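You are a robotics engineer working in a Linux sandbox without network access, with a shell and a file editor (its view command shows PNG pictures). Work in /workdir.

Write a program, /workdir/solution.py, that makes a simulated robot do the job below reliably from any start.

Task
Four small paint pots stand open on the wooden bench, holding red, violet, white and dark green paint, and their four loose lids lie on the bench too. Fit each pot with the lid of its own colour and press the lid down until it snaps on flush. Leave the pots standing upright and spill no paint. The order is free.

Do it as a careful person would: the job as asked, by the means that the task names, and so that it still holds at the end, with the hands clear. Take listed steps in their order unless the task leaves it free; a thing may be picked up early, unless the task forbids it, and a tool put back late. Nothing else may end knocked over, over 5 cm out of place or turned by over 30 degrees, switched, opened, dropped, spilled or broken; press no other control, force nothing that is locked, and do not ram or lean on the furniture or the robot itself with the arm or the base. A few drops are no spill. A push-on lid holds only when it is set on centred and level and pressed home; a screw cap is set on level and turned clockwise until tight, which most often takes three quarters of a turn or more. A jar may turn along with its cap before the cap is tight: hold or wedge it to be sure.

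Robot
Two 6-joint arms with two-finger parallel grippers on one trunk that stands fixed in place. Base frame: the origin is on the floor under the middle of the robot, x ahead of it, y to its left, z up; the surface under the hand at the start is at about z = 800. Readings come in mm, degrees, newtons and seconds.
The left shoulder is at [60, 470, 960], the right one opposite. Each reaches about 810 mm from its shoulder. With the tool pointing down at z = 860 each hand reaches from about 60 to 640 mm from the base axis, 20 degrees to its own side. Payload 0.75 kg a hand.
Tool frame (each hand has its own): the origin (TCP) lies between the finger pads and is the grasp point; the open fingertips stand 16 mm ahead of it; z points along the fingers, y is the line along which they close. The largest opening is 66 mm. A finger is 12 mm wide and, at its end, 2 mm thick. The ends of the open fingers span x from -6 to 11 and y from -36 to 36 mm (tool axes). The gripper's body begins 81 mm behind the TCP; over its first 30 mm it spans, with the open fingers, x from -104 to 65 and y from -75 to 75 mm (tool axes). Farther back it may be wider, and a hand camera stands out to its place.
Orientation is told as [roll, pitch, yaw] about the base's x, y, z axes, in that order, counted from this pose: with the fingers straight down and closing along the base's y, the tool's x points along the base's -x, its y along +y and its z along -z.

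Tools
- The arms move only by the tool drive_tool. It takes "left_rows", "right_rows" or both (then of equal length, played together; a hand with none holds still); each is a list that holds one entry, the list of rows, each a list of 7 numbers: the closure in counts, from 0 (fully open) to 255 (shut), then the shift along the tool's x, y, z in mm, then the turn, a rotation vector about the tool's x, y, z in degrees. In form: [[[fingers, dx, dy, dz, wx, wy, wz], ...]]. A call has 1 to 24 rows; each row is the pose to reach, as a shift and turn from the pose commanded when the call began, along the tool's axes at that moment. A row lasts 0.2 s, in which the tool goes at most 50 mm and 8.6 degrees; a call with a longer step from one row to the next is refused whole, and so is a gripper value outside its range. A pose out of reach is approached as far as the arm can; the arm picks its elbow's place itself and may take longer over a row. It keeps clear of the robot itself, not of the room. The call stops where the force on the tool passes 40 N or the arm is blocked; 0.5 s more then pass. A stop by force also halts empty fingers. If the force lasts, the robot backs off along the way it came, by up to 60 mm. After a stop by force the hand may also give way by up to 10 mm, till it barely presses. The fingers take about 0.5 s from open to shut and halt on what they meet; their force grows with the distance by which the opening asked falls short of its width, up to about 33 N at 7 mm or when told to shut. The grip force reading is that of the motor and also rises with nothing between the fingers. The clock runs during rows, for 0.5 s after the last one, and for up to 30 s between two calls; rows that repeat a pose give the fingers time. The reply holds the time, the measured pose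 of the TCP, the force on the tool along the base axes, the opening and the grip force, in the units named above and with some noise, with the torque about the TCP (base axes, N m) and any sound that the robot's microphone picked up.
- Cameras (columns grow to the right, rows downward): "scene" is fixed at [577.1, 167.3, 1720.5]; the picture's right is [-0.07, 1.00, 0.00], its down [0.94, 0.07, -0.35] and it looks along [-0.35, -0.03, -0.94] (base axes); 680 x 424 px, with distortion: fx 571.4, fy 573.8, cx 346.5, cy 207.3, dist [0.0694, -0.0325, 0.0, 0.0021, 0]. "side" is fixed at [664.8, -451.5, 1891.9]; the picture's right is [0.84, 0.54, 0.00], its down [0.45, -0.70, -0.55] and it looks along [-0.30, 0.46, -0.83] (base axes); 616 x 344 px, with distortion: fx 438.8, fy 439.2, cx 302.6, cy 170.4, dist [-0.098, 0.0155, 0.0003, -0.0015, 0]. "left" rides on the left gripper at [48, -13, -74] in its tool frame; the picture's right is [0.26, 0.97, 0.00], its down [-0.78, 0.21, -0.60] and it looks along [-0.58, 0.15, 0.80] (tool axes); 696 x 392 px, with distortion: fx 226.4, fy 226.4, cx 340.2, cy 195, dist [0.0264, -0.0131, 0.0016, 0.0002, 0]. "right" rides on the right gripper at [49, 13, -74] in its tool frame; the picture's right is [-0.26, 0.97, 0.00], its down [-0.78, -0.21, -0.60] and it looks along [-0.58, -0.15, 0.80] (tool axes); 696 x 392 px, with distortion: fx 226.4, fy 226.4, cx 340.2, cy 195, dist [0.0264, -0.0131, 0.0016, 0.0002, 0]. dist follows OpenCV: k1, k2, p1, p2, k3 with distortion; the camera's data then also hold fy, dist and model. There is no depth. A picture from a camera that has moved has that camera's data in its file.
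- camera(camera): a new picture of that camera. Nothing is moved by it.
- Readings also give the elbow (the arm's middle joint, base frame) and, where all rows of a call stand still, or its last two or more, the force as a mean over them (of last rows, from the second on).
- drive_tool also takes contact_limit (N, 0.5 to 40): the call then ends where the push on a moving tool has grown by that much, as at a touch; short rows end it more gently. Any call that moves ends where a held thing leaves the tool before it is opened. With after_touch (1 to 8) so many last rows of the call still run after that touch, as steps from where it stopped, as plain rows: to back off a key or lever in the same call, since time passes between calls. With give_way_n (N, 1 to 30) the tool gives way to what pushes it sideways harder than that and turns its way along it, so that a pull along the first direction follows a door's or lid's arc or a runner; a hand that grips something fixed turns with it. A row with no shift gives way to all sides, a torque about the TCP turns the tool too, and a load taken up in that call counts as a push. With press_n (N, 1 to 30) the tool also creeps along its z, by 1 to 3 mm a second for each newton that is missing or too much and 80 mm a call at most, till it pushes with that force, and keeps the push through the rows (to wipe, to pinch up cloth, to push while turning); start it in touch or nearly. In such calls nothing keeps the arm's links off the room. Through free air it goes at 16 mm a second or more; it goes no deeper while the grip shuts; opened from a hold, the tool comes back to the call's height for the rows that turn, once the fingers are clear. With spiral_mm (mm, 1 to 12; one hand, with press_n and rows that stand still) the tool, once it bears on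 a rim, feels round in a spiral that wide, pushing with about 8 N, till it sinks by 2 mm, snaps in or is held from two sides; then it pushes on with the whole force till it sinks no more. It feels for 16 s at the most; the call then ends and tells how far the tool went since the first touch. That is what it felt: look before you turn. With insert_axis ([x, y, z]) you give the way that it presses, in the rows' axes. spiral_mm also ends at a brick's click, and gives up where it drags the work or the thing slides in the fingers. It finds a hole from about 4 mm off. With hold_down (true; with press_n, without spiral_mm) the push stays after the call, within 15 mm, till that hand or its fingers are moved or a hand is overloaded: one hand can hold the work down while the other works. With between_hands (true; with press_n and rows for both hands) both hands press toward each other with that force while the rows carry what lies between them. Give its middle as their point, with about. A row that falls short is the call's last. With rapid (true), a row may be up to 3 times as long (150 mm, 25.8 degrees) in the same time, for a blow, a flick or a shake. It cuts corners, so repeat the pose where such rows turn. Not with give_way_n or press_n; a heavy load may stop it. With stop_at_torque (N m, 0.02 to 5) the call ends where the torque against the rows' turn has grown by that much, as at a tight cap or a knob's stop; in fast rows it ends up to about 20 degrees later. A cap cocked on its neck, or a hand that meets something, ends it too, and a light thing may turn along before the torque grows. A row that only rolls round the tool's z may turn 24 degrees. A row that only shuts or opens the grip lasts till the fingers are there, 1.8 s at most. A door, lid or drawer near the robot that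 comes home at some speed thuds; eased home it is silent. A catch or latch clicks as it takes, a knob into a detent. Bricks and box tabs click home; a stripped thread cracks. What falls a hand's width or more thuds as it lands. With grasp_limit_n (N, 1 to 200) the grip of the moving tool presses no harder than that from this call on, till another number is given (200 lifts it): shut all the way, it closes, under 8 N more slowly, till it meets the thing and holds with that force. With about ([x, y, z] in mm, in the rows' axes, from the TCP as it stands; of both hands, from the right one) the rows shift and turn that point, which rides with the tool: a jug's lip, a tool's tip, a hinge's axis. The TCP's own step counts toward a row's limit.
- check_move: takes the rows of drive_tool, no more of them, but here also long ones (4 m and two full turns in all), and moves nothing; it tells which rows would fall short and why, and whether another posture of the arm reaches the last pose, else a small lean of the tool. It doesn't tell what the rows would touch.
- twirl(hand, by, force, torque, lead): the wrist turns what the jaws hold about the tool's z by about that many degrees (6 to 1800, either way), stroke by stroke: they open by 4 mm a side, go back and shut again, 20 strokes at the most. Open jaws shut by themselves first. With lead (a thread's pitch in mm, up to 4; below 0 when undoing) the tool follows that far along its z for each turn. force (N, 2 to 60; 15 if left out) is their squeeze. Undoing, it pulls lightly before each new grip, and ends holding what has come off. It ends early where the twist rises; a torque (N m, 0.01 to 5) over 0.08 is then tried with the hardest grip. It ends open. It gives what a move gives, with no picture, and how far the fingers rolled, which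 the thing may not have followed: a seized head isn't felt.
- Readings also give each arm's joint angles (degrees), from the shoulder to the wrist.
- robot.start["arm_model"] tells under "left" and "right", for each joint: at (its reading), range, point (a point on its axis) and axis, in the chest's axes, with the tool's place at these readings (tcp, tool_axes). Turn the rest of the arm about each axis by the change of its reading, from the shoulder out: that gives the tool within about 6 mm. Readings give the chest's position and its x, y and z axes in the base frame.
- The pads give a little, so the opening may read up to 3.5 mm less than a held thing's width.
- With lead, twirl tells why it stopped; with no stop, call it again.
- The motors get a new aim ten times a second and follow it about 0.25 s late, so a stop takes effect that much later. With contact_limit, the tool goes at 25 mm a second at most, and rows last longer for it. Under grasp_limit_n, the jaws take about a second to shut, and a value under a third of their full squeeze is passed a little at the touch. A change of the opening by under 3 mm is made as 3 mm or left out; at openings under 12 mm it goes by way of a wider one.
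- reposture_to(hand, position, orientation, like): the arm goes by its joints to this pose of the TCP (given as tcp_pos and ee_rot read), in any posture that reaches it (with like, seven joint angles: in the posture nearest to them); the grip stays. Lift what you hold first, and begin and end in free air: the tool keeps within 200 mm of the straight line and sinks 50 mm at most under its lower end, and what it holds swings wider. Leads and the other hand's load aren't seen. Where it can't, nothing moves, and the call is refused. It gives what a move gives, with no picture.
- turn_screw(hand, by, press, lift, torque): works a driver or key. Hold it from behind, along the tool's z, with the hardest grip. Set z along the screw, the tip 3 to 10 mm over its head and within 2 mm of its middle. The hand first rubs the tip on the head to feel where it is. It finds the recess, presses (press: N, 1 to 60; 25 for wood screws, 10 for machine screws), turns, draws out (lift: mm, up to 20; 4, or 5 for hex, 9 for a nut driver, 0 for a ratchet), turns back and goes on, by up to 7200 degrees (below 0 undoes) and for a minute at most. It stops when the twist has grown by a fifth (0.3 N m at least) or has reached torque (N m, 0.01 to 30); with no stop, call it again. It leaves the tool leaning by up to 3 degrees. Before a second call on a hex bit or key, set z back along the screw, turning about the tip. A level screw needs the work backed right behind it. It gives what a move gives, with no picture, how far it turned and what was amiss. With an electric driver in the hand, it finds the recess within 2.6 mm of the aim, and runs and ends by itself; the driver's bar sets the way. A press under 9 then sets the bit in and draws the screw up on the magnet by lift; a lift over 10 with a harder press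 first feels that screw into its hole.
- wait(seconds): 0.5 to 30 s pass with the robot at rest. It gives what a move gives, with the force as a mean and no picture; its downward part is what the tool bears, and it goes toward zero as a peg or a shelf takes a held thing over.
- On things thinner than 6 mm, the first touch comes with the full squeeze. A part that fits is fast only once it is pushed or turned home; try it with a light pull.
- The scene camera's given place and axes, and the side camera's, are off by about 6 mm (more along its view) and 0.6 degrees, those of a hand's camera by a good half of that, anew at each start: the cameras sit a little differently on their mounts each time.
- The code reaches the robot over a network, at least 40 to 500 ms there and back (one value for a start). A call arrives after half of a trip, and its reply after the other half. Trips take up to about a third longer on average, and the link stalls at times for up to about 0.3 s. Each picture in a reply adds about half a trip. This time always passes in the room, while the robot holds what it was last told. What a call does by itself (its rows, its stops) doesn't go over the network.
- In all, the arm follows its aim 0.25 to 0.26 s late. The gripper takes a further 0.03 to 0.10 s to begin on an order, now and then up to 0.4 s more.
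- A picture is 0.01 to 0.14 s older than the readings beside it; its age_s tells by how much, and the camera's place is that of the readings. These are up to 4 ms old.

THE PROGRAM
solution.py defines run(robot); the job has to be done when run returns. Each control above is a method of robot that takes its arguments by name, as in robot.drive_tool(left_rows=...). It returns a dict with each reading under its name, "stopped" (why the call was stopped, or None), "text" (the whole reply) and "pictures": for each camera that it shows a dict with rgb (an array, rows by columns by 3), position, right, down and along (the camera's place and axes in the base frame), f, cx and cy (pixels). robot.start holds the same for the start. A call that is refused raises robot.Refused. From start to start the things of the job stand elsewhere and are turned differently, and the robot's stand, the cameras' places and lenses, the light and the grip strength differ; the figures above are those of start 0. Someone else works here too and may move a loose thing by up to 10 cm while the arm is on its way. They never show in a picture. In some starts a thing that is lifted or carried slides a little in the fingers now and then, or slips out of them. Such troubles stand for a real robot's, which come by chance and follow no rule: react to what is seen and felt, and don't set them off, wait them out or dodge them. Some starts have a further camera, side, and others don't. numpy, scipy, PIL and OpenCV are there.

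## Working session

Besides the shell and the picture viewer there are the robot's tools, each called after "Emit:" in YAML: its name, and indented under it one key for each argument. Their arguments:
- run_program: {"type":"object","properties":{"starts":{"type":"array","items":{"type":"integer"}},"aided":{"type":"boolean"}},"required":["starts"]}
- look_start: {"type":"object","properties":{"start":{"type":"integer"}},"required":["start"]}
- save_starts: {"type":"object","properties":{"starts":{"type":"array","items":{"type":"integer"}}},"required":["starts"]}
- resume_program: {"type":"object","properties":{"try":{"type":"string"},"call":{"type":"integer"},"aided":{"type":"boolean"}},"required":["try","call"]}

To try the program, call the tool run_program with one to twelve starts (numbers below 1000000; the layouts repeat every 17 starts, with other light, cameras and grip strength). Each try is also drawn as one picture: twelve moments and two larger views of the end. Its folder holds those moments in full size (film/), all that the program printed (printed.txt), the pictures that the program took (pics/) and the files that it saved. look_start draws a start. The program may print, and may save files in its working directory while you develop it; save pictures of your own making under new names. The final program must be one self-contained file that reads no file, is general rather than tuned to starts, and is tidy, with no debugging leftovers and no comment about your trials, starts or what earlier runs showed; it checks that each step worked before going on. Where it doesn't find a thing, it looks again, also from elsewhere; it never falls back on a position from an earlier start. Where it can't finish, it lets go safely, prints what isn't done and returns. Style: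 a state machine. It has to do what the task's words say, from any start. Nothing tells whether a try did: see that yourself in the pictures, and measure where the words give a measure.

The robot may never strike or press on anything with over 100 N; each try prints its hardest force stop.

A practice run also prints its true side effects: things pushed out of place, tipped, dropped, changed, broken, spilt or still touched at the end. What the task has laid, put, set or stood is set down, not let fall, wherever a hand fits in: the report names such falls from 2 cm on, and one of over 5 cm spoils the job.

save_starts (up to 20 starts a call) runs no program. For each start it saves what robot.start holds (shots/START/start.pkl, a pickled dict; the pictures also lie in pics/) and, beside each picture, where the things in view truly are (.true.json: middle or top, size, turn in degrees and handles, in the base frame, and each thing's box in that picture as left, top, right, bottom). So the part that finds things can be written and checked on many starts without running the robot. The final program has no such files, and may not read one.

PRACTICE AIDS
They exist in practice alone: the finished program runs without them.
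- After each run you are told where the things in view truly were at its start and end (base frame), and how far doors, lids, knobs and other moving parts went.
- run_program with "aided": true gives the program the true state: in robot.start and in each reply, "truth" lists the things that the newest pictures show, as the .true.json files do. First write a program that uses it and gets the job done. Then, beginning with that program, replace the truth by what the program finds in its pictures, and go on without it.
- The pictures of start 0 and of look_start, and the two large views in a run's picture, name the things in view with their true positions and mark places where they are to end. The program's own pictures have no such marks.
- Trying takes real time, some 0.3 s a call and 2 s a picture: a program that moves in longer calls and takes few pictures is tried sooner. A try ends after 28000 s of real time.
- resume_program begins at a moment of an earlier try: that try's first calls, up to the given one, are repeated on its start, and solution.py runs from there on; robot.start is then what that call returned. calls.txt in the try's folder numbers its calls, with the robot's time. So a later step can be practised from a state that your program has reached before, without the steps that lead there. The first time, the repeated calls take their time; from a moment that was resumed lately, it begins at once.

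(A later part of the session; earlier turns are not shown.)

```bash
cd /workdir && cat src/f_job.py; cat dev/wrap.py dev/flip.py dev/mk.sh dev/land.sh
```

```text
# ---------------------------------------------------------------- what is known

class Bench:
    """Where the pots and the loose lids were last seen."""

    def __init__(self):
        self.pots, self.lids = {}, {}  # by colour
        self.faces = {}  # the tops of the lids that have been handled, each in its four quarter turns
        self.closed = set()
        self.views = {}  # each hand's last survey
        self.decoys = []  # places where something only looked like a pot or a lid

    def could_be_lid(self, seen, colour):
        """A lid that has been handled may lie on a pot, or upside down, where its colour does not show."""
        if any(distance(seen.place, lid) < 25 for other, lid in self.lids.items() if other != colour):
            return False
        if colour in self.faces:
            return seen.shape is LOOSE_LID or seen.shape is LIDDED_POT and seen.colour == colour
        return seen.shape is LOOSE_LID and seen.colour == colour

    def update(self, known, colour, sightings):
        def merit(seen):
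            unmoved = colour in known and distance(seen.place, known[colour]) < 25
            doubts = sum(distance(seen.place, decoy) < 25 for decoy in self.decoys)
            return seen.score + 0.3 * (seen.colour == colour) + unmoved - 0.3 * doubts

        near = [seen for seen in sightings if colour not in known or distance(seen.place, known[colour]) < 130]
        best = max(near, key=merit, default=None)
        if best is not None and merit(best) > 0.35:
            known[colour] = best.place

    def note(self, sightings):
        for colour in sorted(COLOURS, key=lambda colour: colour not in self.lids):
            shape = LIDDED_POT if colour in self.closed else OPEN_POT
            self.update(self.pots, colour, [seen for seen in sightings if seen.shape is shape and seen.colour == colour])
            if colour not in self.closed:
                self.update(self.lids, colour, [seen for seen in sightings if self.could_be_lid(seen, colour)])

    def note_surveys(self):
        """Take in what the surveys show. While no lid has been handled, all else that looks like one is a decoy."""
        sightings = [seen for views in self.views.values() for seen in find_things(views, BENCH_AREA)]
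        self.note(sightings)
        if not self.faces:
            known = [*self.pots.values(), *self.lids.values()]
            self.decoys += [seen.place for seen in sightings if all(distance(seen.place, place) > 25 for place in known)]

    def pick_station(self, arm, lean, colour):
        return best_station(arm, planned_grip(lean), self.lids[colour], self.pots.values(),
                            lambda lid: 12 * clutter(self.views[arm.hand], tip_spots(lid)))

    def pot_station(self, arm, grip, pot):
        return best_station(arm, grip, on_top(pot), self.pots.values())

    def bare_station(self, arm, grip, near):
        """An easy way to lay a lid on bare bench close to a place; or None."""
        taken = [*self.pots.values(), *self.lids.values()]
        spots = [flat_pose(x, y, LOOSE_LID.height, yaw) for x, y, yaw in product(range(330, 460, 30), range(-300, 301, 30), (0, 45))]
        stations = []
        for spot in sorted(spots, key=lambda spot: distance(spot, near)):
            if len(stations) < 30 and all(distance(spot, place) > 85 for place in taken):
                litter = clutter(self.views[arm.hand], level_grid(around(spot, 42), BENCH_Z, 3.0))
                station = best_station(arm, grip, spot, self.pots.values(), lambda lid: 30 * litter + distance(lid, near) / 30)
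                stations += [station] if station else []
        return min(stations, key=lambda station: station.cost, default=None)


# ---------------------------------------------------------------- the job

@dataclass
class Plan:
    colour: str
    arm: Arm
    lean: float
    relay: bool  # only lay the lid down in the middle, from where it is easier to take to its pot
    cost: float


class Job:
    """The state machine. Each state is a method that does one step, checks it and returns the next state."""

    PICKS, SEARCHES = 9, 4  # for each colour
    LANDINGS, SETBACKS = 7, 40
    PRESS_FORCES = (8, 14, 20, 26, 32, 38, 44)

    def __init__(self, robot):
        self.robot = robot
        self.arms = [Arm(robot, hand) for hand in HANDS]
        self.bench = Bench()
        self.count = Counter()
        self.confirmed = set()
        self.plan = self.colour = None
        self.station = None  # for the lid on the bench or on its pot, whichever comes next
        self.pot = None  # exact pose of the pot, as the working hand measured it

    def run(self):
        state = self.prepare
        while state:
            try:
                state = state()
            except (Setback, self.robot.Refused) as reason:
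                print(f"{state.__name__}: {reason}")
                state = self.recover if self.allows("setback", self.SETBACKS + 5) else None
        for colour in COLOURS:
            if colour not in self.bench.closed:
                print(f"Not done: the {colour} pot is not closed.")
            elif colour not in self.confirmed:
                print(f"Not sure: the {colour} lid snapped on, but was not seen flush.")

    def allows(self, what, limit):
        self.count[what] += 1
        return self.count[what] <= limit

    @property
    def other(self):
        return self.arms[self.arm is self.arms[0]]

    def use(self, arm):
        self.arm = arm
        if not self.other.at_home:
            self.other.home()

    def tour(self, postures):
        views = []
        for posture in postures:
            self.arm.travel(posture)
            views.append(self.arm.look())
        return views

    def lose(self, known, what):
        self.bench.decoys.append(known.pop(self.colour))
        return Setback(f"the {self.colour} {what} is not where it was seen")

    def locate(self, known, views, shape, spread):
        """Exact pose of the present lid or pot in close views. A setback if it has gone elsewhere."""
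        expected = known[self.colour]
        self.bench.note(find_things(views, around(expected, 140)))
        if distance(known[self.colour], expected) > 20:
            raise Setback(f"the {self.colour} {shape.name} has been moved")
        place = measure(views, shape, known[self.colour], spread)
        if place is None:
            raise self.lose(known, shape.name)
        known[self.colour] = place
        return place

    def plans(self, colour):
        """All ways to take a lid to its pot, straight or by way of the middle; those tried before count as harder."""
        bench, ways = self.bench, []
        for arm, lean in product(self.arms, LEANS):
            if arm.hand in bench.views:
                grip = planned_grip(lean)
                stations = (bench.pick_station(arm, lean, colour), best_station(arm, grip, MIDDLE, []),
                            bench.pot_station(arm, grip, bench.pots[colour]))
                base = abs(lean) / 20 + 1.5 * (lean < 0) + 0.5 * self.count[colour, arm.hand, lean]
                ways.append((arm, lean, base, *(station.cost if station else np.inf for station in stations)))
        onward = min(base + middle + pot for _, _, base, _, middle, pot in ways)
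        plans = [Plan(colour, arm, lean, relay, base + pick + (middle + onward + 2.5 if relay else pot))
                 for arm, lean, base, pick, middle, pot in ways for relay in (False, True)]
        return [plan for plan in plans if plan.cost < np.inf]

    def aim_at_pot(self):
        grip = planned_grip(self.plan.lean) if self.arm.grip is None else self.arm.grip
        self.station = self.bench.pot_station(self.arm, grip, self.bench.pots[self.colour] if self.pot is None else self.pot)
        if self.station is None:
            raise Setback(f"the hand cannot bring the {self.colour} lid to its pot")

    def aim_at_lid(self):
        self.station = self.bench.pick_station(self.arm, self.plan.lean, self.colour)
        if self.station is None:
            raise Setback(f"the hand cannot get at the {self.colour} lid")

    # ---- states

    def prepare(self):
        """Survey the bench with each hand; the same pictures show how that hand truly stands."""
        for arm in self.arms:
            if not arm.at_home:
                arm.home()
        for arm, poses in product(self.arms, (SURVEY, SECOND_SURVEY)):
            if arm.hand not in self.bench.views:
                self.use(arm)
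                for view in self.tour(survey_postures(arm, poses)):
                    arm.calibration.add(view)
                if arm.calibration.solve():
                    self.bench.views[arm.hand] = list(arm.calibration.views)
        if not self.bench.views:
            raise Setback("the bench is not recognised")
        self.bench.note_surveys()
        return self.choose

    def choose(self):
        """Take the next colour, with the hand and the lean that suit both its lid and its pot."""
        bench = self.bench
        left = [colour for colour in COLOURS if colour not in bench.closed and self.count["pick", colour] < self.PICKS]
        found = [colour for colour in left if colour in bench.lids and colour in bench.pots]
        if self.count["setback"] > self.SETBACKS:
            return self.finish
        if any(self.allows(("search", colour), self.SEARCHES) for colour in left if colour not in found):
            return self.search
        plans = [plan for colour in found for plan in self.plans(colour)]
        if not plans:
            return self.search if left and self.allows("last search", self.SEARCHES) else self.finish
        self.plan = min(plans, key=lambda plan: plan.cost + 2 * (plan.arm is not self.arm) + self.count["pick", plan.colour])
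        self.colour, self.pot = self.plan.colour, None
        self.count[self.colour, self.plan.arm.hand, self.plan.lean] += 1
        self.use(self.plan.arm)
        return self.find_pot if on_bench(bench.lids[self.colour]) and not self.plan.relay else self.find_lid

    def search(self):
        """Look over the whole bench again, from other places each time."""
        self.count["search"] += 1
        poses = (SURVEY[1::2], SURVEY[::2], SECOND_SURVEY)[self.count["search"] % 3]
        for arm in (self.arm, self.other):
            if arm.hand in self.bench.views:
                self.use(arm)
                self.bench.views[arm.hand] = self.tour(survey_postures(arm, poses))
        self.bench.note_surveys()
        return self.choose

    def find_pot(self):
        """Measure the pot from postures close to the one that will set the lid on."""
        arm, self.pot = self.arm, None
        self.aim_at_pot()
        views = self.tour(lookouts(arm, self.station.joints, self.bench.pots[self.colour], OPEN_POT))
        arm.calibration.improve(views)
        self.pot = self.locate(self.bench.pots, views, OPEN_POT, LEVEL)
        return self.find_lid if arm.grip is None else self.set_on

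    def find_lid(self):
        self.aim_at_lid()
        views = self.tour(lookouts(self.arm, self.station.joints, self.bench.lids[self.colour], LOOSE_LID)[:2])
        self.locate(self.bench.lids, views, LOOSE_LID, ASKEW if self.colour in self.bench.faces else LEVEL)
        self.aim_at_lid()
        return self.grasp

    def grasp(self):
        """Take the lid by two sides, with the fingertips down on the bench. Its pattern tells which side is up."""
        arm, bench, grip = self.arm, self.bench, planned_grip(self.plan.lean)
        arm.travel(arm.raised(self.station.joints, 22))
        view = arm.look()
        face, lid = recognise(bench.faces[self.colour], view, self.station.lid, 6) if self.colour in bench.faces else (None, None)
        if face is None:
            lid = measure([view], LOOSE_LID, self.station.lid, LEVEL_CLOSE)
            if lid is None or not on_bench(lid):
                raise self.lose(bench.lids, "lid")
            if self.colour not in bench.faces:
                bench.faces[self.colour] = [LidFace(view, turned) for turned in quarters(lid)]
                face = bench.faces[self.colour][0]
        self.count["pick", self.colour] += 1
        self.count["landing"] = self.count["search", self.colour] = 0
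        joints = arm.joints_for(lid @ inverse(grip))
        if joints is None:
            raise Setback(f"the hand cannot get at the {self.colour} lid")
        arm.move([arm.raised(joints, 8)], 6)
        if on_bench(lid):
            arm.settle(arm.raised(joints, -4.5))
        else:
            arm.reach(lid @ inverse(grip))
        arm.set_fingers(SHUT)
        if abs(arm.opening - 2 * LID_RADIUS + 1) > 3:
            raise Setback(f"the fingers did not close on the {self.colour} lid")
        arm.grip, arm.face = grip, face
        arm.look()
        if (grip @ inverse(arm.grip))[2, 3] > 3:
            arm.let_go()
            raise Setback(f"the fingers hold only the edge of the {self.colour} lid")
        del bench.lids[self.colour]
        arm.rise()
        return self.turn_over if face is None else self.put_down if self.plan.relay else self.bring

    def turn_over(self):
        """Hold an overturned lid out to the other hand, which takes it from its top."""
        giver, taker = self.arm, self.other
        offering, waiting, lid = meeting(giver, taker)
        giver.travel(offering)
        taker.travel(waiting)
        try:
            for reach, standoff in ((25, 30), (8, 12), (6, -2)):
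                face, lid = recognise(self.bench.faces[self.colour], taker.look(), lid, reach)
                if face is None:
                    raise Setback(f"the top of the {self.colour} lid is not seen")
                taker.reach(facing(lid, standoff))
            taker.set_fingers(SHUT)
            if not taker.holds_lid:
                raise Setback(f"the other hand did not get the {self.colour} lid")
            taker.grip, taker.face = planned_grip(0), face
            self.arm = taker
        finally:
            self.other.let_go()
            self.other.reach(nudged(self.other.tool, [0, 0, -50, 0, 0, 0]))
            self.other.home()
        taker.look()
        return self.put_down

    def bring(self):
        """Take the lid to a place over its pot and a little beyond, from where one picture shows them both."""
        arm = self.arm
        if self.pot is None:
            return self.find_pot
        self.aim_at_pot()
        peep = arm.joints_for(nudged(self.station.lid, [22 - self.plan.lean / 2, 0, 28, 0, 0, 0]) @ inverse(arm.grip))
        arm.travel(arm.raised(self.station.joints, 28) if peep is None else peep)
        seen = measure([arm.look()], OPEN_POT, self.pot, least_sight=0.2)
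        return self.find_pot if seen is None or distance(seen, self.pot) > 2.5 else self.set_on

    def set_on(self):
        """Line the lid up just over the rim and lower it lightly."""
        arm = self.arm
        if not self.allows("landing", self.LANDINGS):
            raise Setback(f"the {self.colour} lid does not go on")
        self.aim_at_pot()
        goal = self.station.lid
        arm.travel(arm.swung(self.station.joints, 22))
        arm.move([arm.swung(self.station.joints, 11)], 5)
        arm.line_up(shifted(goal, LID_OVERLAP * UP))
        arm.settle(arm.landing(arm.joints, shifted(goal, -2 * UP)))
        arm.look()
        lid = arm.tool @ arm.grip
        height = lid[2, 3] - goal[2, 3]
        centred = distance(lid, goal) < (2.5 if height < 2 else 0.9 + 0.2 * self.count["landing"])
        return self.press if arm.snapped or centred and -1.5 < height < 5 and tilt_of(lid) < 5 else self.bring

    def press(self):
        """Press harder step by step until the lid snaps; not hard, though, on one that stays up on the rim."""
        arm, goal = self.arm, self.station.lid
        posture = arm.joints
        for force in self.PRESS_FORCES:
            if arm.snapped or not arm.bear(posture, force) or arm.snapped:
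                break
            arm.look()
            height = (arm.tool @ arm.grip)[2, 3] - goal[2, 3]
            if height < -4 or height > 2 and force >= 17 + self.count["landing"]:
                break
        arm.relax()
        return self.release if arm.snapped else self.bring

    def release(self):
        self.bench.closed.add(self.colour)
        self.arm.let_go()
        self.arm.rise()
        return self.check

    def check(self):
        """The lid has to be seen level and at the height of a closed one, from here or from elsewhere."""
        arm, goal = self.arm, self.station.lid
        for posture in [None, *lookouts(arm, arm.joints, goal, LIDDED_POT)]:
            view = arm.look() if posture is None else self.tour([posture])[0]
            lid = recognise(self.bench.faces[self.colour], view, goal, 10)[1]
            if lid is not None and abs(lid[2, 3] - goal[2, 3]) < 1.8 and tilt_of(lid) < 2.5:
                self.confirmed.add(self.colour)
                print(f"The {self.colour} pot is closed.")
                break
        return self.choose

    def put_down(self):
        """Lay the held lid on bare bench: in the middle if that was planned, else close by."""
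        arm = self.arm
        near = MIDDLE if self.plan.relay and arm.face is not None else arm.tool
        station = self.bench.bare_station(arm, arm.grip, near) or self.bench.bare_station(arm, planned_grip(16), near)
        if station is None:
            raise Setback("there is no room to lay the lid down")
        arm.travel(arm.raised(station.joints, 12))
        arm.settle(arm.raised(station.joints, -3))
        arm.let_go()
        self.bench.lids[self.colour] = station.lid
        arm.rise()
        return self.choose

    def recover(self):
        """Set down what is held and get clear."""
        arm = self.arm
        if arm.snapped:
            return self.release
        if arm.grip is not None and arm.holds_lid:
            return self.put_down
        arm.let_go()
        arm.rise()
        return self.choose if self.bench.views else self.prepare

    def finish(self):
        for arm in self.arms:
            if not arm.at_home:
                arm.home()
        return None


def run(robot):
    Job(robot).run()


# ======== development wrapper
import pickle, sys, time, traceback
np.set_printoptions(precision=2, suppress=True, linewidth=220)
LOG = []; TRUTH = {}; JOB = [None]; LIKE = []
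class Spy:
    def __init__(s, r): s.r = r; s.start = r.start; s.Refused = r.Refused; s.n = 0; s.take(r.start)
    def take(s, rep):
        for t in rep.get('truth') or []: TRUTH[t['name']] = t
    def __getattr__(s, name):
        f = getattr(s.r, name)
        def g(**k):
            rep = f(**k); s.n += 1; s.take(rep)
            if name != 'camera': s.last = rep
            if rep.get('stopped'): print('      STOP', s.n, rep['stopped'])
            for l in rep['text'].splitlines():
                if 'heard' in l: print('      ', l)
            return rep
        return g
def truth(c):
    l, p = TRUTH.get(f'{c} pot lid'), TRUTH.get(f'{c} paint pot')
    return '' if not (l and p) else f"T {np.array(l['centre'][:2]) - p['centre'][:2]} z {l['centre'][2]} tilt {l.get('tilt')} dyaw {square_angle(l['yaw'] - p['yaw'])} pot {p['centre']} {p.get('tilt')}"
def trace(cls, name, before=None, after=None):
    f = cls[name] if isinstance(cls, dict) else getattr(cls, name)
    def g(self, *a, **k):
        m = before and before(self, *a)
        r = f(self, *a, **k)
        after and after(self, r, m, *a)
        return r
    g.__name__ = name
    if isinstance(cls, dict): cls[name] = g
    else: setattr(cls, name, g)
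def lidstate(a):
    j = JOB[0]
    if a.grip is None or j.station is None: return ''
    g = pose_gap(j.station.lid, a.tool @ a.grip); d = pose_gap(np.eye(4), inverse(planned_grip(j.plan.lean)) @ a.grip)
    return f'lid-goal {g} grip {d.round(1)}'
STATES = 'prepare choose search find_lid grasp find_pot bring turn_over set_on press release check recover put_down finish'.split()
def on_state(j, n):
    STATE[0] = n
    print(f'[{j.robot.n}] {n}', j.colour, j.arm.hand, j.plan and (j.plan.lean, round(float(j.plan.cost), 1), 'RELAY' * j.plan.relay), '' if j.station is None or n not in ('grasp', 'set_on') else f'c{j.station.cost:.1f} q{j.station.joints.round()}')
STATE = [None]
for n in STATES: trace(Job, n, before=lambda j, n=n: on_state(j, n))
def on_look(a, v, m):
    j = JOB[0]; st = sys._getframe(2).f_code.co_name
    LOG.append(dict(kind='look', n=a.robot.n, hand=a.hand, state=STATE[0], colour=j.colour, view={k: x for k, x in v.__dict__.items() if k not in ('looks', 'spots', 'grey')}, grip=a.grip, grip0=m, opening=a.opening, values=a.calibration.values.copy(),
                    goal=j.station and j.station.lid, pot=j.pot, lean=j.plan and j.plan.lean, truth=dict(TRUTH)))
    if st != 'tour': print(f'    look {a.robot.n}', lidstate(a), f'w{a.opening}', LIKE, truth(j.colour) if st in ('set_on', 'press') else '')
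    LIKE.clear()
trace(Arm, 'look', before=lambda a: a.grip, after=on_look)
def on_bear(a, r, m, posture, force=0):
    F = np.array(a.robot.last[a.hand + '_contact_force'])
    LOG.append(dict(kind='bear', n=a.robot.n, hand=a.hand, posture=posture, force=force, aim=a.aim, joints=a.joints, edges=a.edges.copy(), F=F, M=a.robot.last[a.hand + '_moment']))
    print(f'    bear {force} F{F} moved {pose_gap(a.tool_at(posture), a.tool)[:3]} dq {a.joints - posture}')
trace(Arm, 'bear', after=on_bear); trace(Arm, 'settle', after=on_bear)
trace(Arm, 'send', after=lambda a, r, m, *x: LOG.append(dict(kind='send', n=a.robot.n, ok=r, hand=a.hand, aim=a.aim, joints=a.joints, held=a.grip is not None, w=a.opening)))
trace(LidFace, 'fit', after=lambda f, r, m, *x: LIKE.append(round(float(r[1]), 2)))
def on_recognise(faces, r, m, view, guess, reach):
    print('    recognise', LIKE, None if r[0] is None else pose_gap(guess, r[1])); LIKE.clear()
trace(globals(), 'recognise', after=on_recognise)
def on_measure(views, r, m, shape, place, *a):
    print('    measure', shape.name, len(views), None if r is None else f'{r[:3, 3]} gap {pose_gap(place, r)}')
trace(globals(), 'measure', after=on_measure)
def on_line(a, r, m, goal):
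    print(f'    line_up {a.robot.n - m} calls', pose_gap(goal, a.tool_at(a.landing(a.joints, goal)) @ a.grip), 'gap', ((a.tool @ a.grip) - goal)[2, 3].round(1))
trace(Arm, 'line_up', before=lambda a, g: a.robot.n, after=on_line)
trace(Arm, 'reach', before=lambda a, g: a.robot.n, after=lambda a, r, m, goal: print(f'    reach {a.hand} {a.robot.n - m} calls', pose_gap(goal, a.tool), a.joints.round()))
def on_note(b, r, m, sightings):
    if STATE[0] in ('prepare', 'search'):
        print('     seen', ' '.join(f'{s.shape.name[:3]}{len(s.shape.name)}/{str(s.colour)[:3]}{s.place[:2, 3].astype(int).tolist()}{s.score:.2f}' for s in sightings))
        print('     pots', {c[:3]: p[:2, 3].astype(int).tolist() for c, p in b.pots.items()}, 'lids', {c[:3]: p[:3, 3].astype(int).tolist() for c, p in b.lids.items()})
trace(Bench, 'note', after=on_note)
def run(robot):
    spy = Spy(robot); JOB[0] = Job(spy); t = time.time()
    try: JOB[0].run()
    except Exception: traceback.print_exc(file=sys.stdout)
    finally:
        print('calls', spy.n, 'real', round(time.time() - t), {k: v for k, v in JOB[0].count.items() if k in ('setback', 'search') or k[0] in ('pick', 'relay')})
        pickle.dump(dict(start=robot.start, log=LOG), open('log2.pkl', 'wb'))
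# ======== development hook: lay the first lids down upside down
FLIPS = {}
_rec = recognise; _grasp = Job.grasp
def grasp_hook(self):
    nxt = _grasp(self)
    if self.colour not in FLIPS and len(FLIPS) < NFLIP:
        FLIPS[self.colour] = 1; self.arm.face = None; FAKE[0] = True
        return self.turn_over
    return nxt
FAKE = [False]; NFLIP = 2
grasp_hook.__name__ = 'grasp'; Job.grasp = grasp_hook
def recognise(faces, view, guess, reach):
    r = _rec(faces, view, guess, reach)
    if not (FAKE[0] and STATE[0] == 'turn_over'): return r
    steps = np.arange(-reach, reach + 1, 6.0) if reach > 10 else [0]
    fits = [fit_outline([view], LID_RADIUS, nudged(guess, [x, y, z, 0, 0, 0]), [9, 9, 8, 2, 2, 4]) for x in steps for y in steps for z in ((-10, 0, 10) if reach > 10 else (0,))]
    place, share = max(fits, key=lambda f: f[1][0]); print('    FAKE', share, pose_gap(guess, place))
    return faces[0], place
_look = Arm.look
def look_hook(self):
    if FAKE[0] and self.face is not None: self.face = None; FAKE[0] = False
    return _look(self)
Arm.look = look_hook
#!/bin/sh
cd /workdir; cat src/*.py "$@" > solution.py; python3 -c "import ast;ast.parse(open('solution.py').read())"
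#!/bin/sh
# landings and presses in brief
for r in "$@"; do echo "== $r"; grep -E "set_on|line_up|look.* T |heard|measure (lidded|pot 1)|^[a-z_]+: |STOP|Not |^calls|Traceback|Error" /workdir/runs/$r/printed.txt | sed -E 's/ +/ /g; s/w52.[0-9] \[[^]]*\]//; s/dyaw [-0-9.]+ //; s/\.0([] ,])/\1/g' | cut -c1-170; done
```

```bash
cd /workdir && cat dev/lib.py dev/t26.py dev/t23.py dev/t25.py; cp -r src src_bak1; sed -n 1,200p runs/022_start2/printed.txt | cut -c1-200 | tail -120
```

```text
import glob,pickle,sys,time
exec(''.join(open(f).read() for f in sorted(glob.glob('/workdir/src/*.py'))))
np.set_printoptions(precision=2,suppress=True,linewidth=200)
def rpy2R(r): return Rotation.from_euler('xyz',r,degrees=True).as_matrix()@TOOL_DOWN
def mkviews(run,h):
    L=pickle.load(open(f'/workdir/runs/{run}/log.pkl','rb')); st=L['start']; ch=Chain(st,h)
    seat=inverse(ch.tool)@View(st['pictures'][h]).pose
    cal=Calibration(ch,seat); V=[]
    for tag,c,r in L['shots']:
        if c!=h: continue
        v=View(r['pictures'][h]); v.tag=tag; v.read=r['read']; v.truth=r.get('truth')
        v.joints,v.miss=ch.approach(v.pose@inverse(seat),np.array(r['read'][h+'_joint angles'])[ch.MOVING])
        w=r['read'][h+'_gripper_width']
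        v.free=1-v.hidden_by([carry(inverse(seat),finger_points(s,w)) for s in (1,-1)],8)
        V.append(v)
    return cal,V,L
def calviews(run,h,k=1):
    cal,V,L=mkviews(run,h); cal.values=pickle.load(open(f'/workdir/runs/{run}/cal.pkl','rb'))[h][k]
    for v in V:
        v.pose=cal.tool(v.joints)@cal.seat()
        v.free=1-v.hidden_by([carry(inverse(cal.seat()),finger_points(s,v.read[h+'_gripper_width'])) for s in (1,-1)],5)
    return cal,V,L
def draw(v,T,r,sc=3,n=130,col=(0,255,255)):
    c=v.project(T[:3,3]); o=np.rint(c).astype(int)-n//2
    im=cv2.warpAffine(v.rgb,np.array([[sc,0,-o[0]*sc],[0,sc,-o[1]*sc]],float),(n*sc,n*sc),flags=cv2.INTER_CUBIC)
    for p in (v.project(carry(T,outline(r,48)[0]))-o)*sc: cv2.circle(im,tuple(np.rint(p*16).astype(int)),12,col,-1,cv2.LINE_AA,4)
    return im
def grid(ims,cols,out='/tmp/c.png'):
    ims=list(ims)+[ims[0]*0]*(-len(ims)%cols)
    cv2.imwrite(out,np.vstack([np.hstack(ims[i:i+cols]) for i in range(0,len(ims),cols)])[...,::-1])
import json,os
def mk(d):
    v=View.__new__(View); v.__dict__=dict(d); v.grey=v.rgb.astype(np.float32).mean(2); return v
def load2(run):
    D=pickle.load(open(f'/workdir/runs/{run}/log2.pkl','rb'))
    cams=[int(l.split()[0]) for l in open(f'/workdir/runs/{run}/calls.txt') if l.split()[-1]=='camera']
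    pics=[p for p in sorted(glob.glob(f'/workdir/runs/{run}/pics/*.png'),key=lambda p:int(os.path.basename(p).split('_')[0])) if '/000_' not in p]
    D['pics']=dict(zip(cams,pics)); return D
from lib import *
# scores of both pot outlines at each true pot, for each group of views
for run in sys.argv[1:]:
    D=load2(run); L=[e for e in D['log'] if e['kind']=='look' and e['state'] in ('prepare','search','find_pot','find_lid')]
    ch={h:Chain(D['start'],h) for h in HANDS}
    groups=[]
    for e in L:
        if groups and groups[-1][-1]['hand']==e['hand'] and groups[-1][-1]['state']==e['state'] and e['n']-groups[-1][-1]['n']<6: groups[-1].append(e)
        else: groups.append([e])
    for g in groups:
        if g[0]['state']=='prepare': continue
        V=[mk(e['view']) for e in g]; T=g[-1]['truth']; s=f"{g[0]['n']} {g[0]['state'][:8]} {g[0]['hand'][0]}{len(g)}"
        for c in COLOURS:
            p,l=T[c+' paint pot']['centre'],T[c+' pot lid']['centre']; on=np.hypot(p[0]-l[0],p[1]-l[1])<30 and 850<l[2]<870
            P=flat_pose(*(l if on else p)[:2],860,0)
            sc=[]
            for sh in (OPEN_POT,LIDDED_POT):
                pk=outline_peaks(V,sh,around(P,16)); sc.append(pk[0][1] if pk else 0)
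            if max(sc)>0: s+=f" | {c[:3]} {'LID' if on else 'opn'} {sc[0]:.2f} {sc[1]:.2f}"
        print(s)
from lib import *
D=load2(sys.argv[1]); ims=[]
for e in D['log']:
    if e['kind']=='look' and e['state']==sys.argv[2]:
        v=mk(e['view']); P=e['goal'] if sys.argv[2]!='bring' else e['pot']
        ims.append(draw(v,P,LID_RADIUS if sys.argv[2]!='bring' else POT_RADIUS,3,140))
grid(ims,4)
from lib import *
D=load2(sys.argv[1]); c=sys.argv[2]; a,b=map(int,sys.argv[3:5])
for e in D['log']:
    if e['kind']=='look' and a<=e['n']<=b:
        T=e['truth']; l,p=T[c+' pot lid'],T[c+' paint pot']; print(e['n'],e['state'],l['centre'],l.get('tilt'),l['yaw'],'|',p['centre'],p.get('tilt'),p['yaw'])
    recognise [0.15, 0.09, 0.19, 0.11] None
    FAKE [0.76] [ 0.84 -2.74  0.57 -2.86  0.91 -0.3 ]
    reach right 3 calls [-0.78 -0.51 -1.19  0.03  0.16  0.21] [ 42.  24. 113. 125.  63. -56.]
    reach left 4 calls [ 1.72  0.2   1.63 -0.23  0.15  0.36] [ 39.  20. 120. 120.  67.  33.]
    look 171 lid-goal [ -28.85 -101.32  182.02   90.29   -3.49    2.95] grip [0. 0. 0. 0. 0. 0.] w51.9 [] 
[171] put_down red right (0, 0.2, '') 
    bear 0 F[-6.  -8.1  0.1] moved [-0.55 -0.29  1.85] dq [ 0.08 -0.32  0.06 -0.14  0.28  0.39]
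[176] choose red right (0, 0.2, '') 
[176] find_pot dark green right (0, 1.6, '') 
    look 179  w65.9 [] 
    look 182  w65.9 [] 
    look 185  w65.9 [] 
    measure pot 3 [ 422.78 -256.33  859.75] gap [-1.22 -0.33  0.15 -0.   -0.   -3.24]
[185] find_lid dark green right (0, 1.6, '') 
    look 188  w65.9 [] 
    look 191  w65.9 [] 
    measure lid 2 [370.65 -20.3  806.88] gap [ 0.65 -0.3  -0.12 -0.    0.   -0.26]
[191] grasp dark green right (0, 1.6, '') c0.4 q[ 55.  48.  61.   0.  71. -31.]
    look 195  w65.9 [] 
    measure lid 1 [370.58 -20.14 806.82] gap [-0.07  0.16 -0.06 -0.04 -0.03  0.  ]
    bear 0 F[-10.9 -15.6   0.8] moved [-0.39  0.13  4.17] dq [ 0.04 -0.47  0.07  0.01  0.27 -0.12]
    look 200 lid-goal [ 0.21  0.61 -0.01  0.19  0.26 -0.21] grip [-0.9  0.2  0.2  0.2 -0.2 -0.1] w52.7 [0.73, 0.73] 
[201] bring dark green right (0, 1.6, '') 
    look 204 lid-goal [ 0.97 22.59 28.24  0.01 -0.05  0.02] grip [-1.   0.2  0.2  0.2 -0.1 -0.2] w52.7 [0.69, 0.69] 
    measure pot 1 [ 422.92 -256.19  859.89] gap [ 0.13  0.14  0.14 -0.   -0.   -0.12]
[204] set_on dark green right (0, 1.6, '') c0.0 q[ 31.  21.  99.   0.  60. -52.]
    line_up 3 calls [ 0.13  0.4   0.    0.44 -0.37  0.15] gap 6.6
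    bear 0 F[-3.8 -1.8  8.5] moved [ 2.05  1.12 10.09] dq [-0.07 -1.38  0.03  0.15 -0.14 -0.35]
    look 213 lid-goal [ 1.41  0.69  3.72  0.48 -0.86 -1.94] grip [-1.3  0.2 -4.2  0.2  0.3 -2.4] w52.3 [0.49, 0.67] 
[213] bring dark green right (0, 1.6, '') 
      STOP 215 stopped in row 16 (right hand): the held thing left the tool; the commanded pose is now the measured one
bring: the lid has slipped out of the fingers
[215] recover dark green right (0, 1.6, '') 
[216] choose dark green right (0, 1.6, '') 
[216] search dark green right (0, 1.6, '') 
    look 219  w65.9 [] 
    look 222  w65.9 [] 
    look 225  w65.9 [] 
    look 228  w65.9 [] 
    look 231  w65.9 [] 
    look 235  w65.7 [] 
    look 238  w65.7 [] 
    look 241  w65.7 [] 
    look 244  w65.7 [] 
    look 247  w65.7 [] 
     seen pot3/vio[452, 73]0.71 lid3/vio[370, 217]0.80 pot3/whi[448, -84]0.59 pot3/red[467, 325]0.58 lid3/whi[447, 179]0.57 pot3/whi[451, -82]0.62 pot3/dar[440, -253]0.60 pot3/vio[453, 76]0.56 lid3/wh
     pots {'red': [467, 325], 'vio': [452, 73], 'whi': [451, -82], 'dar': [440, -253]} lids {'vio': [370, 217, 807], 'whi': [447, 179, 807], 'red': [326, -211, 807]}
[247] choose dark green left (0, 1.6, '') 
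[247] search dark green left (0, 1.6, '') 
    look 250  w65.7 [] 
    look 253  w65.7 [] 
    look 256  w65.7 [] 
    look 259  w65.7 [] 
    look 262  w65.7 [] 
    look 265  w65.7 [] 
    look 268  w65.7 [] 
    look 272  w65.9 [] 
    look 275  w65.9 [] 
    look 278  w65.9 [] 
    look 281  w65.9 [] 
    look 284  w65.9 [] 
    look 287  w65.9 [] 
    look 290  w65.9 [] 
     seen pot3/vio[451, 73]0.67 pot3/red[466, 326]0.61 lid3/vio[370, 217]0.73 lid3/whi[447, 179]0.51 lid3/Non[321, -205]0.42 pot3/whi[452, -82]0.58 lid10/dar[438, -250]0.56 lid3/Non[326, -209]0.49
     pots {'red': [466, 326], 'vio': [451, 73], 'whi': [452, -82], 'dar': [440, -253]} lids {'vio': [370, 217, 807], 'whi': [447, 179, 807], 'red': [326, -209, 807], 'dar': [438, -250, 863]}
[290] choose dark green right (0, 1.6, '') 
[291] find_pot violet left (8, 0.7, '') 
    look 295  w65.7 [] 
    look 298  w65.7 [] 
    look 301  w65.7 [] 
    measure pot 3 [452.04  72.88 859.64] gap [ 0.04 -0.12  0.04 -0.   -0.   -0.91]
[301] find_lid violet left (8, 0.7, '') 
    look 304  w65.7 [] 
    look 307  w65.7 [] 
    measure lid 2 [370.66 216.73 806.76] gap [-0.34 -0.27 -0.24  0.    0.   -0.77]
[307] grasp violet left (8, 0.7, '') c0.4 q[ 36.  21. 112.   8.  44. -61.]
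    look 311  w65.7 [] 
    measure lid 1 [371.09 216.71 807.04] gap [ 0.42 -0.03  0.29  0.    0.05  0.  ]
    bear 0 F[-6.2  5.   6.1] moved [ 1.33 -0.5   4.83] dq [-0.05 -0.62 -0.14 -0.08  0.34  0.44]
    look 316 lid-goal [ 2.34 -1.34 -0.07 -1.06 -0.01 -0.1 ] grip [-0.4  0.7 -0.5  0.2 -0.9 -0.4] w52.5 [0.73, 0.73] 
[317] bring violet left (8, 0.7, '') 
    look 320 lid-goal [ -0.42 -19.29  29.62  -1.93   0.04  -0.23] grip [-0.5  0.7 -0.8  0.1 -2.8 -0.5] w52.5 [0.59, 0.59] 
    measure pot 1 [452.11  73.03 859.57] gap [ 0.07  0.15 -0.07 -0.    0.   -0.38]
[320] set_on violet left (8, 0.7, '') c0.0 q[ 43.  43.  60.   4.  74. -48.]
    line_up 4 calls [-0.19  0.05  0.   -0.07 -0.54 -0.12] gap 4.8
    bear 0 F[-9.5 10.4 -2.5] moved [ 0.42 -0.39  4.47] dq [ 0.05 -0.66  0.37 -0.15 -0.36  0.06]
    look 330 lid-goal [-0.86  0.16  2.96 -1.35 -0.53 -0.3 ] grip [-0.6  0.7 -0.7  0.  -4.1 -0.6] w52.5 [0.64, 0.64] 
[330] press violet left (8, 0.7, '') 
    bear 8 F[-7.1  6.4 10. ] moved [-0.11  0.   -0.01] dq [ 0.06 -0.02  0.04 -0.15 -0.02  0.09]
    look 333 lid-goal [-0.98  0.02  2.71 -1.62 -0.8  -0.33] grip [-0.5  0.7 -0.8  0.2 -4.5 -0.5] w52.5 [0.66, 0.66] 
    bear 14 F[ 15.4 -15.8  21.6] moved [-0.2   0.23 -0.59] dq [ 0.07 -0.46  0.99 -0.2  -1.02  0.01]
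    look 336 lid-goal [-2.29  1.21 -0.51 -1.65 -1.21 -0.29] grip [-0.8  0.6 -0.3  0.6 -4.5 -0.4] w52.7 [0.66, 0.66] 
    bear 20 F[ 4.  -3.  20.6] moved [-1.52  1.17 -4.08] dq [ 0.03 -0.24  1.24  0.01 -1.   -0.  ]
    look 339 lid-goal [-2.5   1.2  -0.69 -1.07 -1.11 -0.19] grip [-0.6  0.7 -0.2  0.7 -3.8 -0.5] w52.5 [0.64, 0.64] 
    bear 26 F[ 1.2 -0.5 24.8] moved [-1.8   1.64 -4.09] dq [-0.04 -0.14  1.05  0.14 -0.63  0.1 ]
    look 342 lid-goal [-2.67  2.   -0.77 -0.8  -0.8   0.01] grip [-0.7  0.7  0.   0.6 -3.7 -0.5] w52.5 [0.64, 0.64] 
    bear 32 F[ 12.  -11.3  33.3] moved [-1.91  1.74 -4.3 ] dq [-0.01 -0.1   1.02  0.07 -0.57  0.04]
      STOP 344 stopped (left hand): the force on the tool passed its limit at 40 N (the readings are from after the stop); the commanded pose is now the measured one
    look 345 lid-goal [-2.9   1.94 -0.87 -0.68 -0.29  0.02] grip [-0.7  0.6  0.3  0.1 -3.6 -0.4] w52.7 [0.64, 0.64] 
    bear 38 F[ 11.7 -11.6   9.3] moved [-2.01  1.55 -4.49] dq [ 0.01 -0.19  1.23  0.07 -0.83  0.06]
    look 348 lid-goal [-2.82  2.1  -0.75 -0.57 -0.19 -0.03] grip [-0.8  0.7  0.4 -0.1 -3.5 -0.4] w52.7 [0.65, 0.65] 
    bear 44 F[-12.2  11.7   5.6] moved [-2.31  2.04 -4.4 ] dq [-0.03 -0.16  1.14  0.14 -0.56  0.  ]
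    look 351 lid-goal [-3.39  2.63 -0.73 -0.55 -0.08 -0.  ] grip [-0.8  0.6  0.4 -0.  -3.6 -0.4] w52.7 [0.63, 0.63] 
[352] bring violet left (8, 0.7, '') 
    look 355 lid-goal [  5.43 -24.32  82.2   -4.98  -4.62  -0.07] grip [-0.9  0.6  0.5 -0.2 -3.6 -0.6] w52.7 [0.68, 0.68] 
    measure pot 1 None
[355] find_pot violet left (8, 0.7, '') 
    look 358 lid-goal [ 51.11  -7.39  95.83 -12.77  -4.55   0.01] grip [-0.8  0.7  0.4 -0.4 -3.5 -0.5] w52.7 [0.73, 0.73] 
    look 361 lid-goal [-42.86 -20.67 153.11 -13.08  -4.82  -0.28] grip [-0.8  0.6  0.4 -0.3 -3.7 -0.4] w52.7 [0.58, 0.58] 
    look 364 lid-goal [-19.63 -21.77 149.47 -12.52  -4.02  -0.49] grip [-0.7  0.7  0.4 -0.5 -3.5 -0.6] w52.7 [0.65, 0.65] 
    measure pot 3 None
find_pot: the violet pot is not where it was seen
[364] recover violet left (8, 0.7, '') 
[364] put_down violet left (8, 0.7, '') 
    bear 0 F[ 13.4 -16.3  12. ] moved [ 16.11 -18.79  60.69] dq [ 0.06 -5.28 -2.01 -0.31 -0.8   0.34]
[369] choose violet left (8, 0.7, '') 
[369] search violet left (8, 0.7, '') 
    look 372  w65.5 [] 
    look 375  w65.5 [] 
    look 378  w65.5 [] 
```

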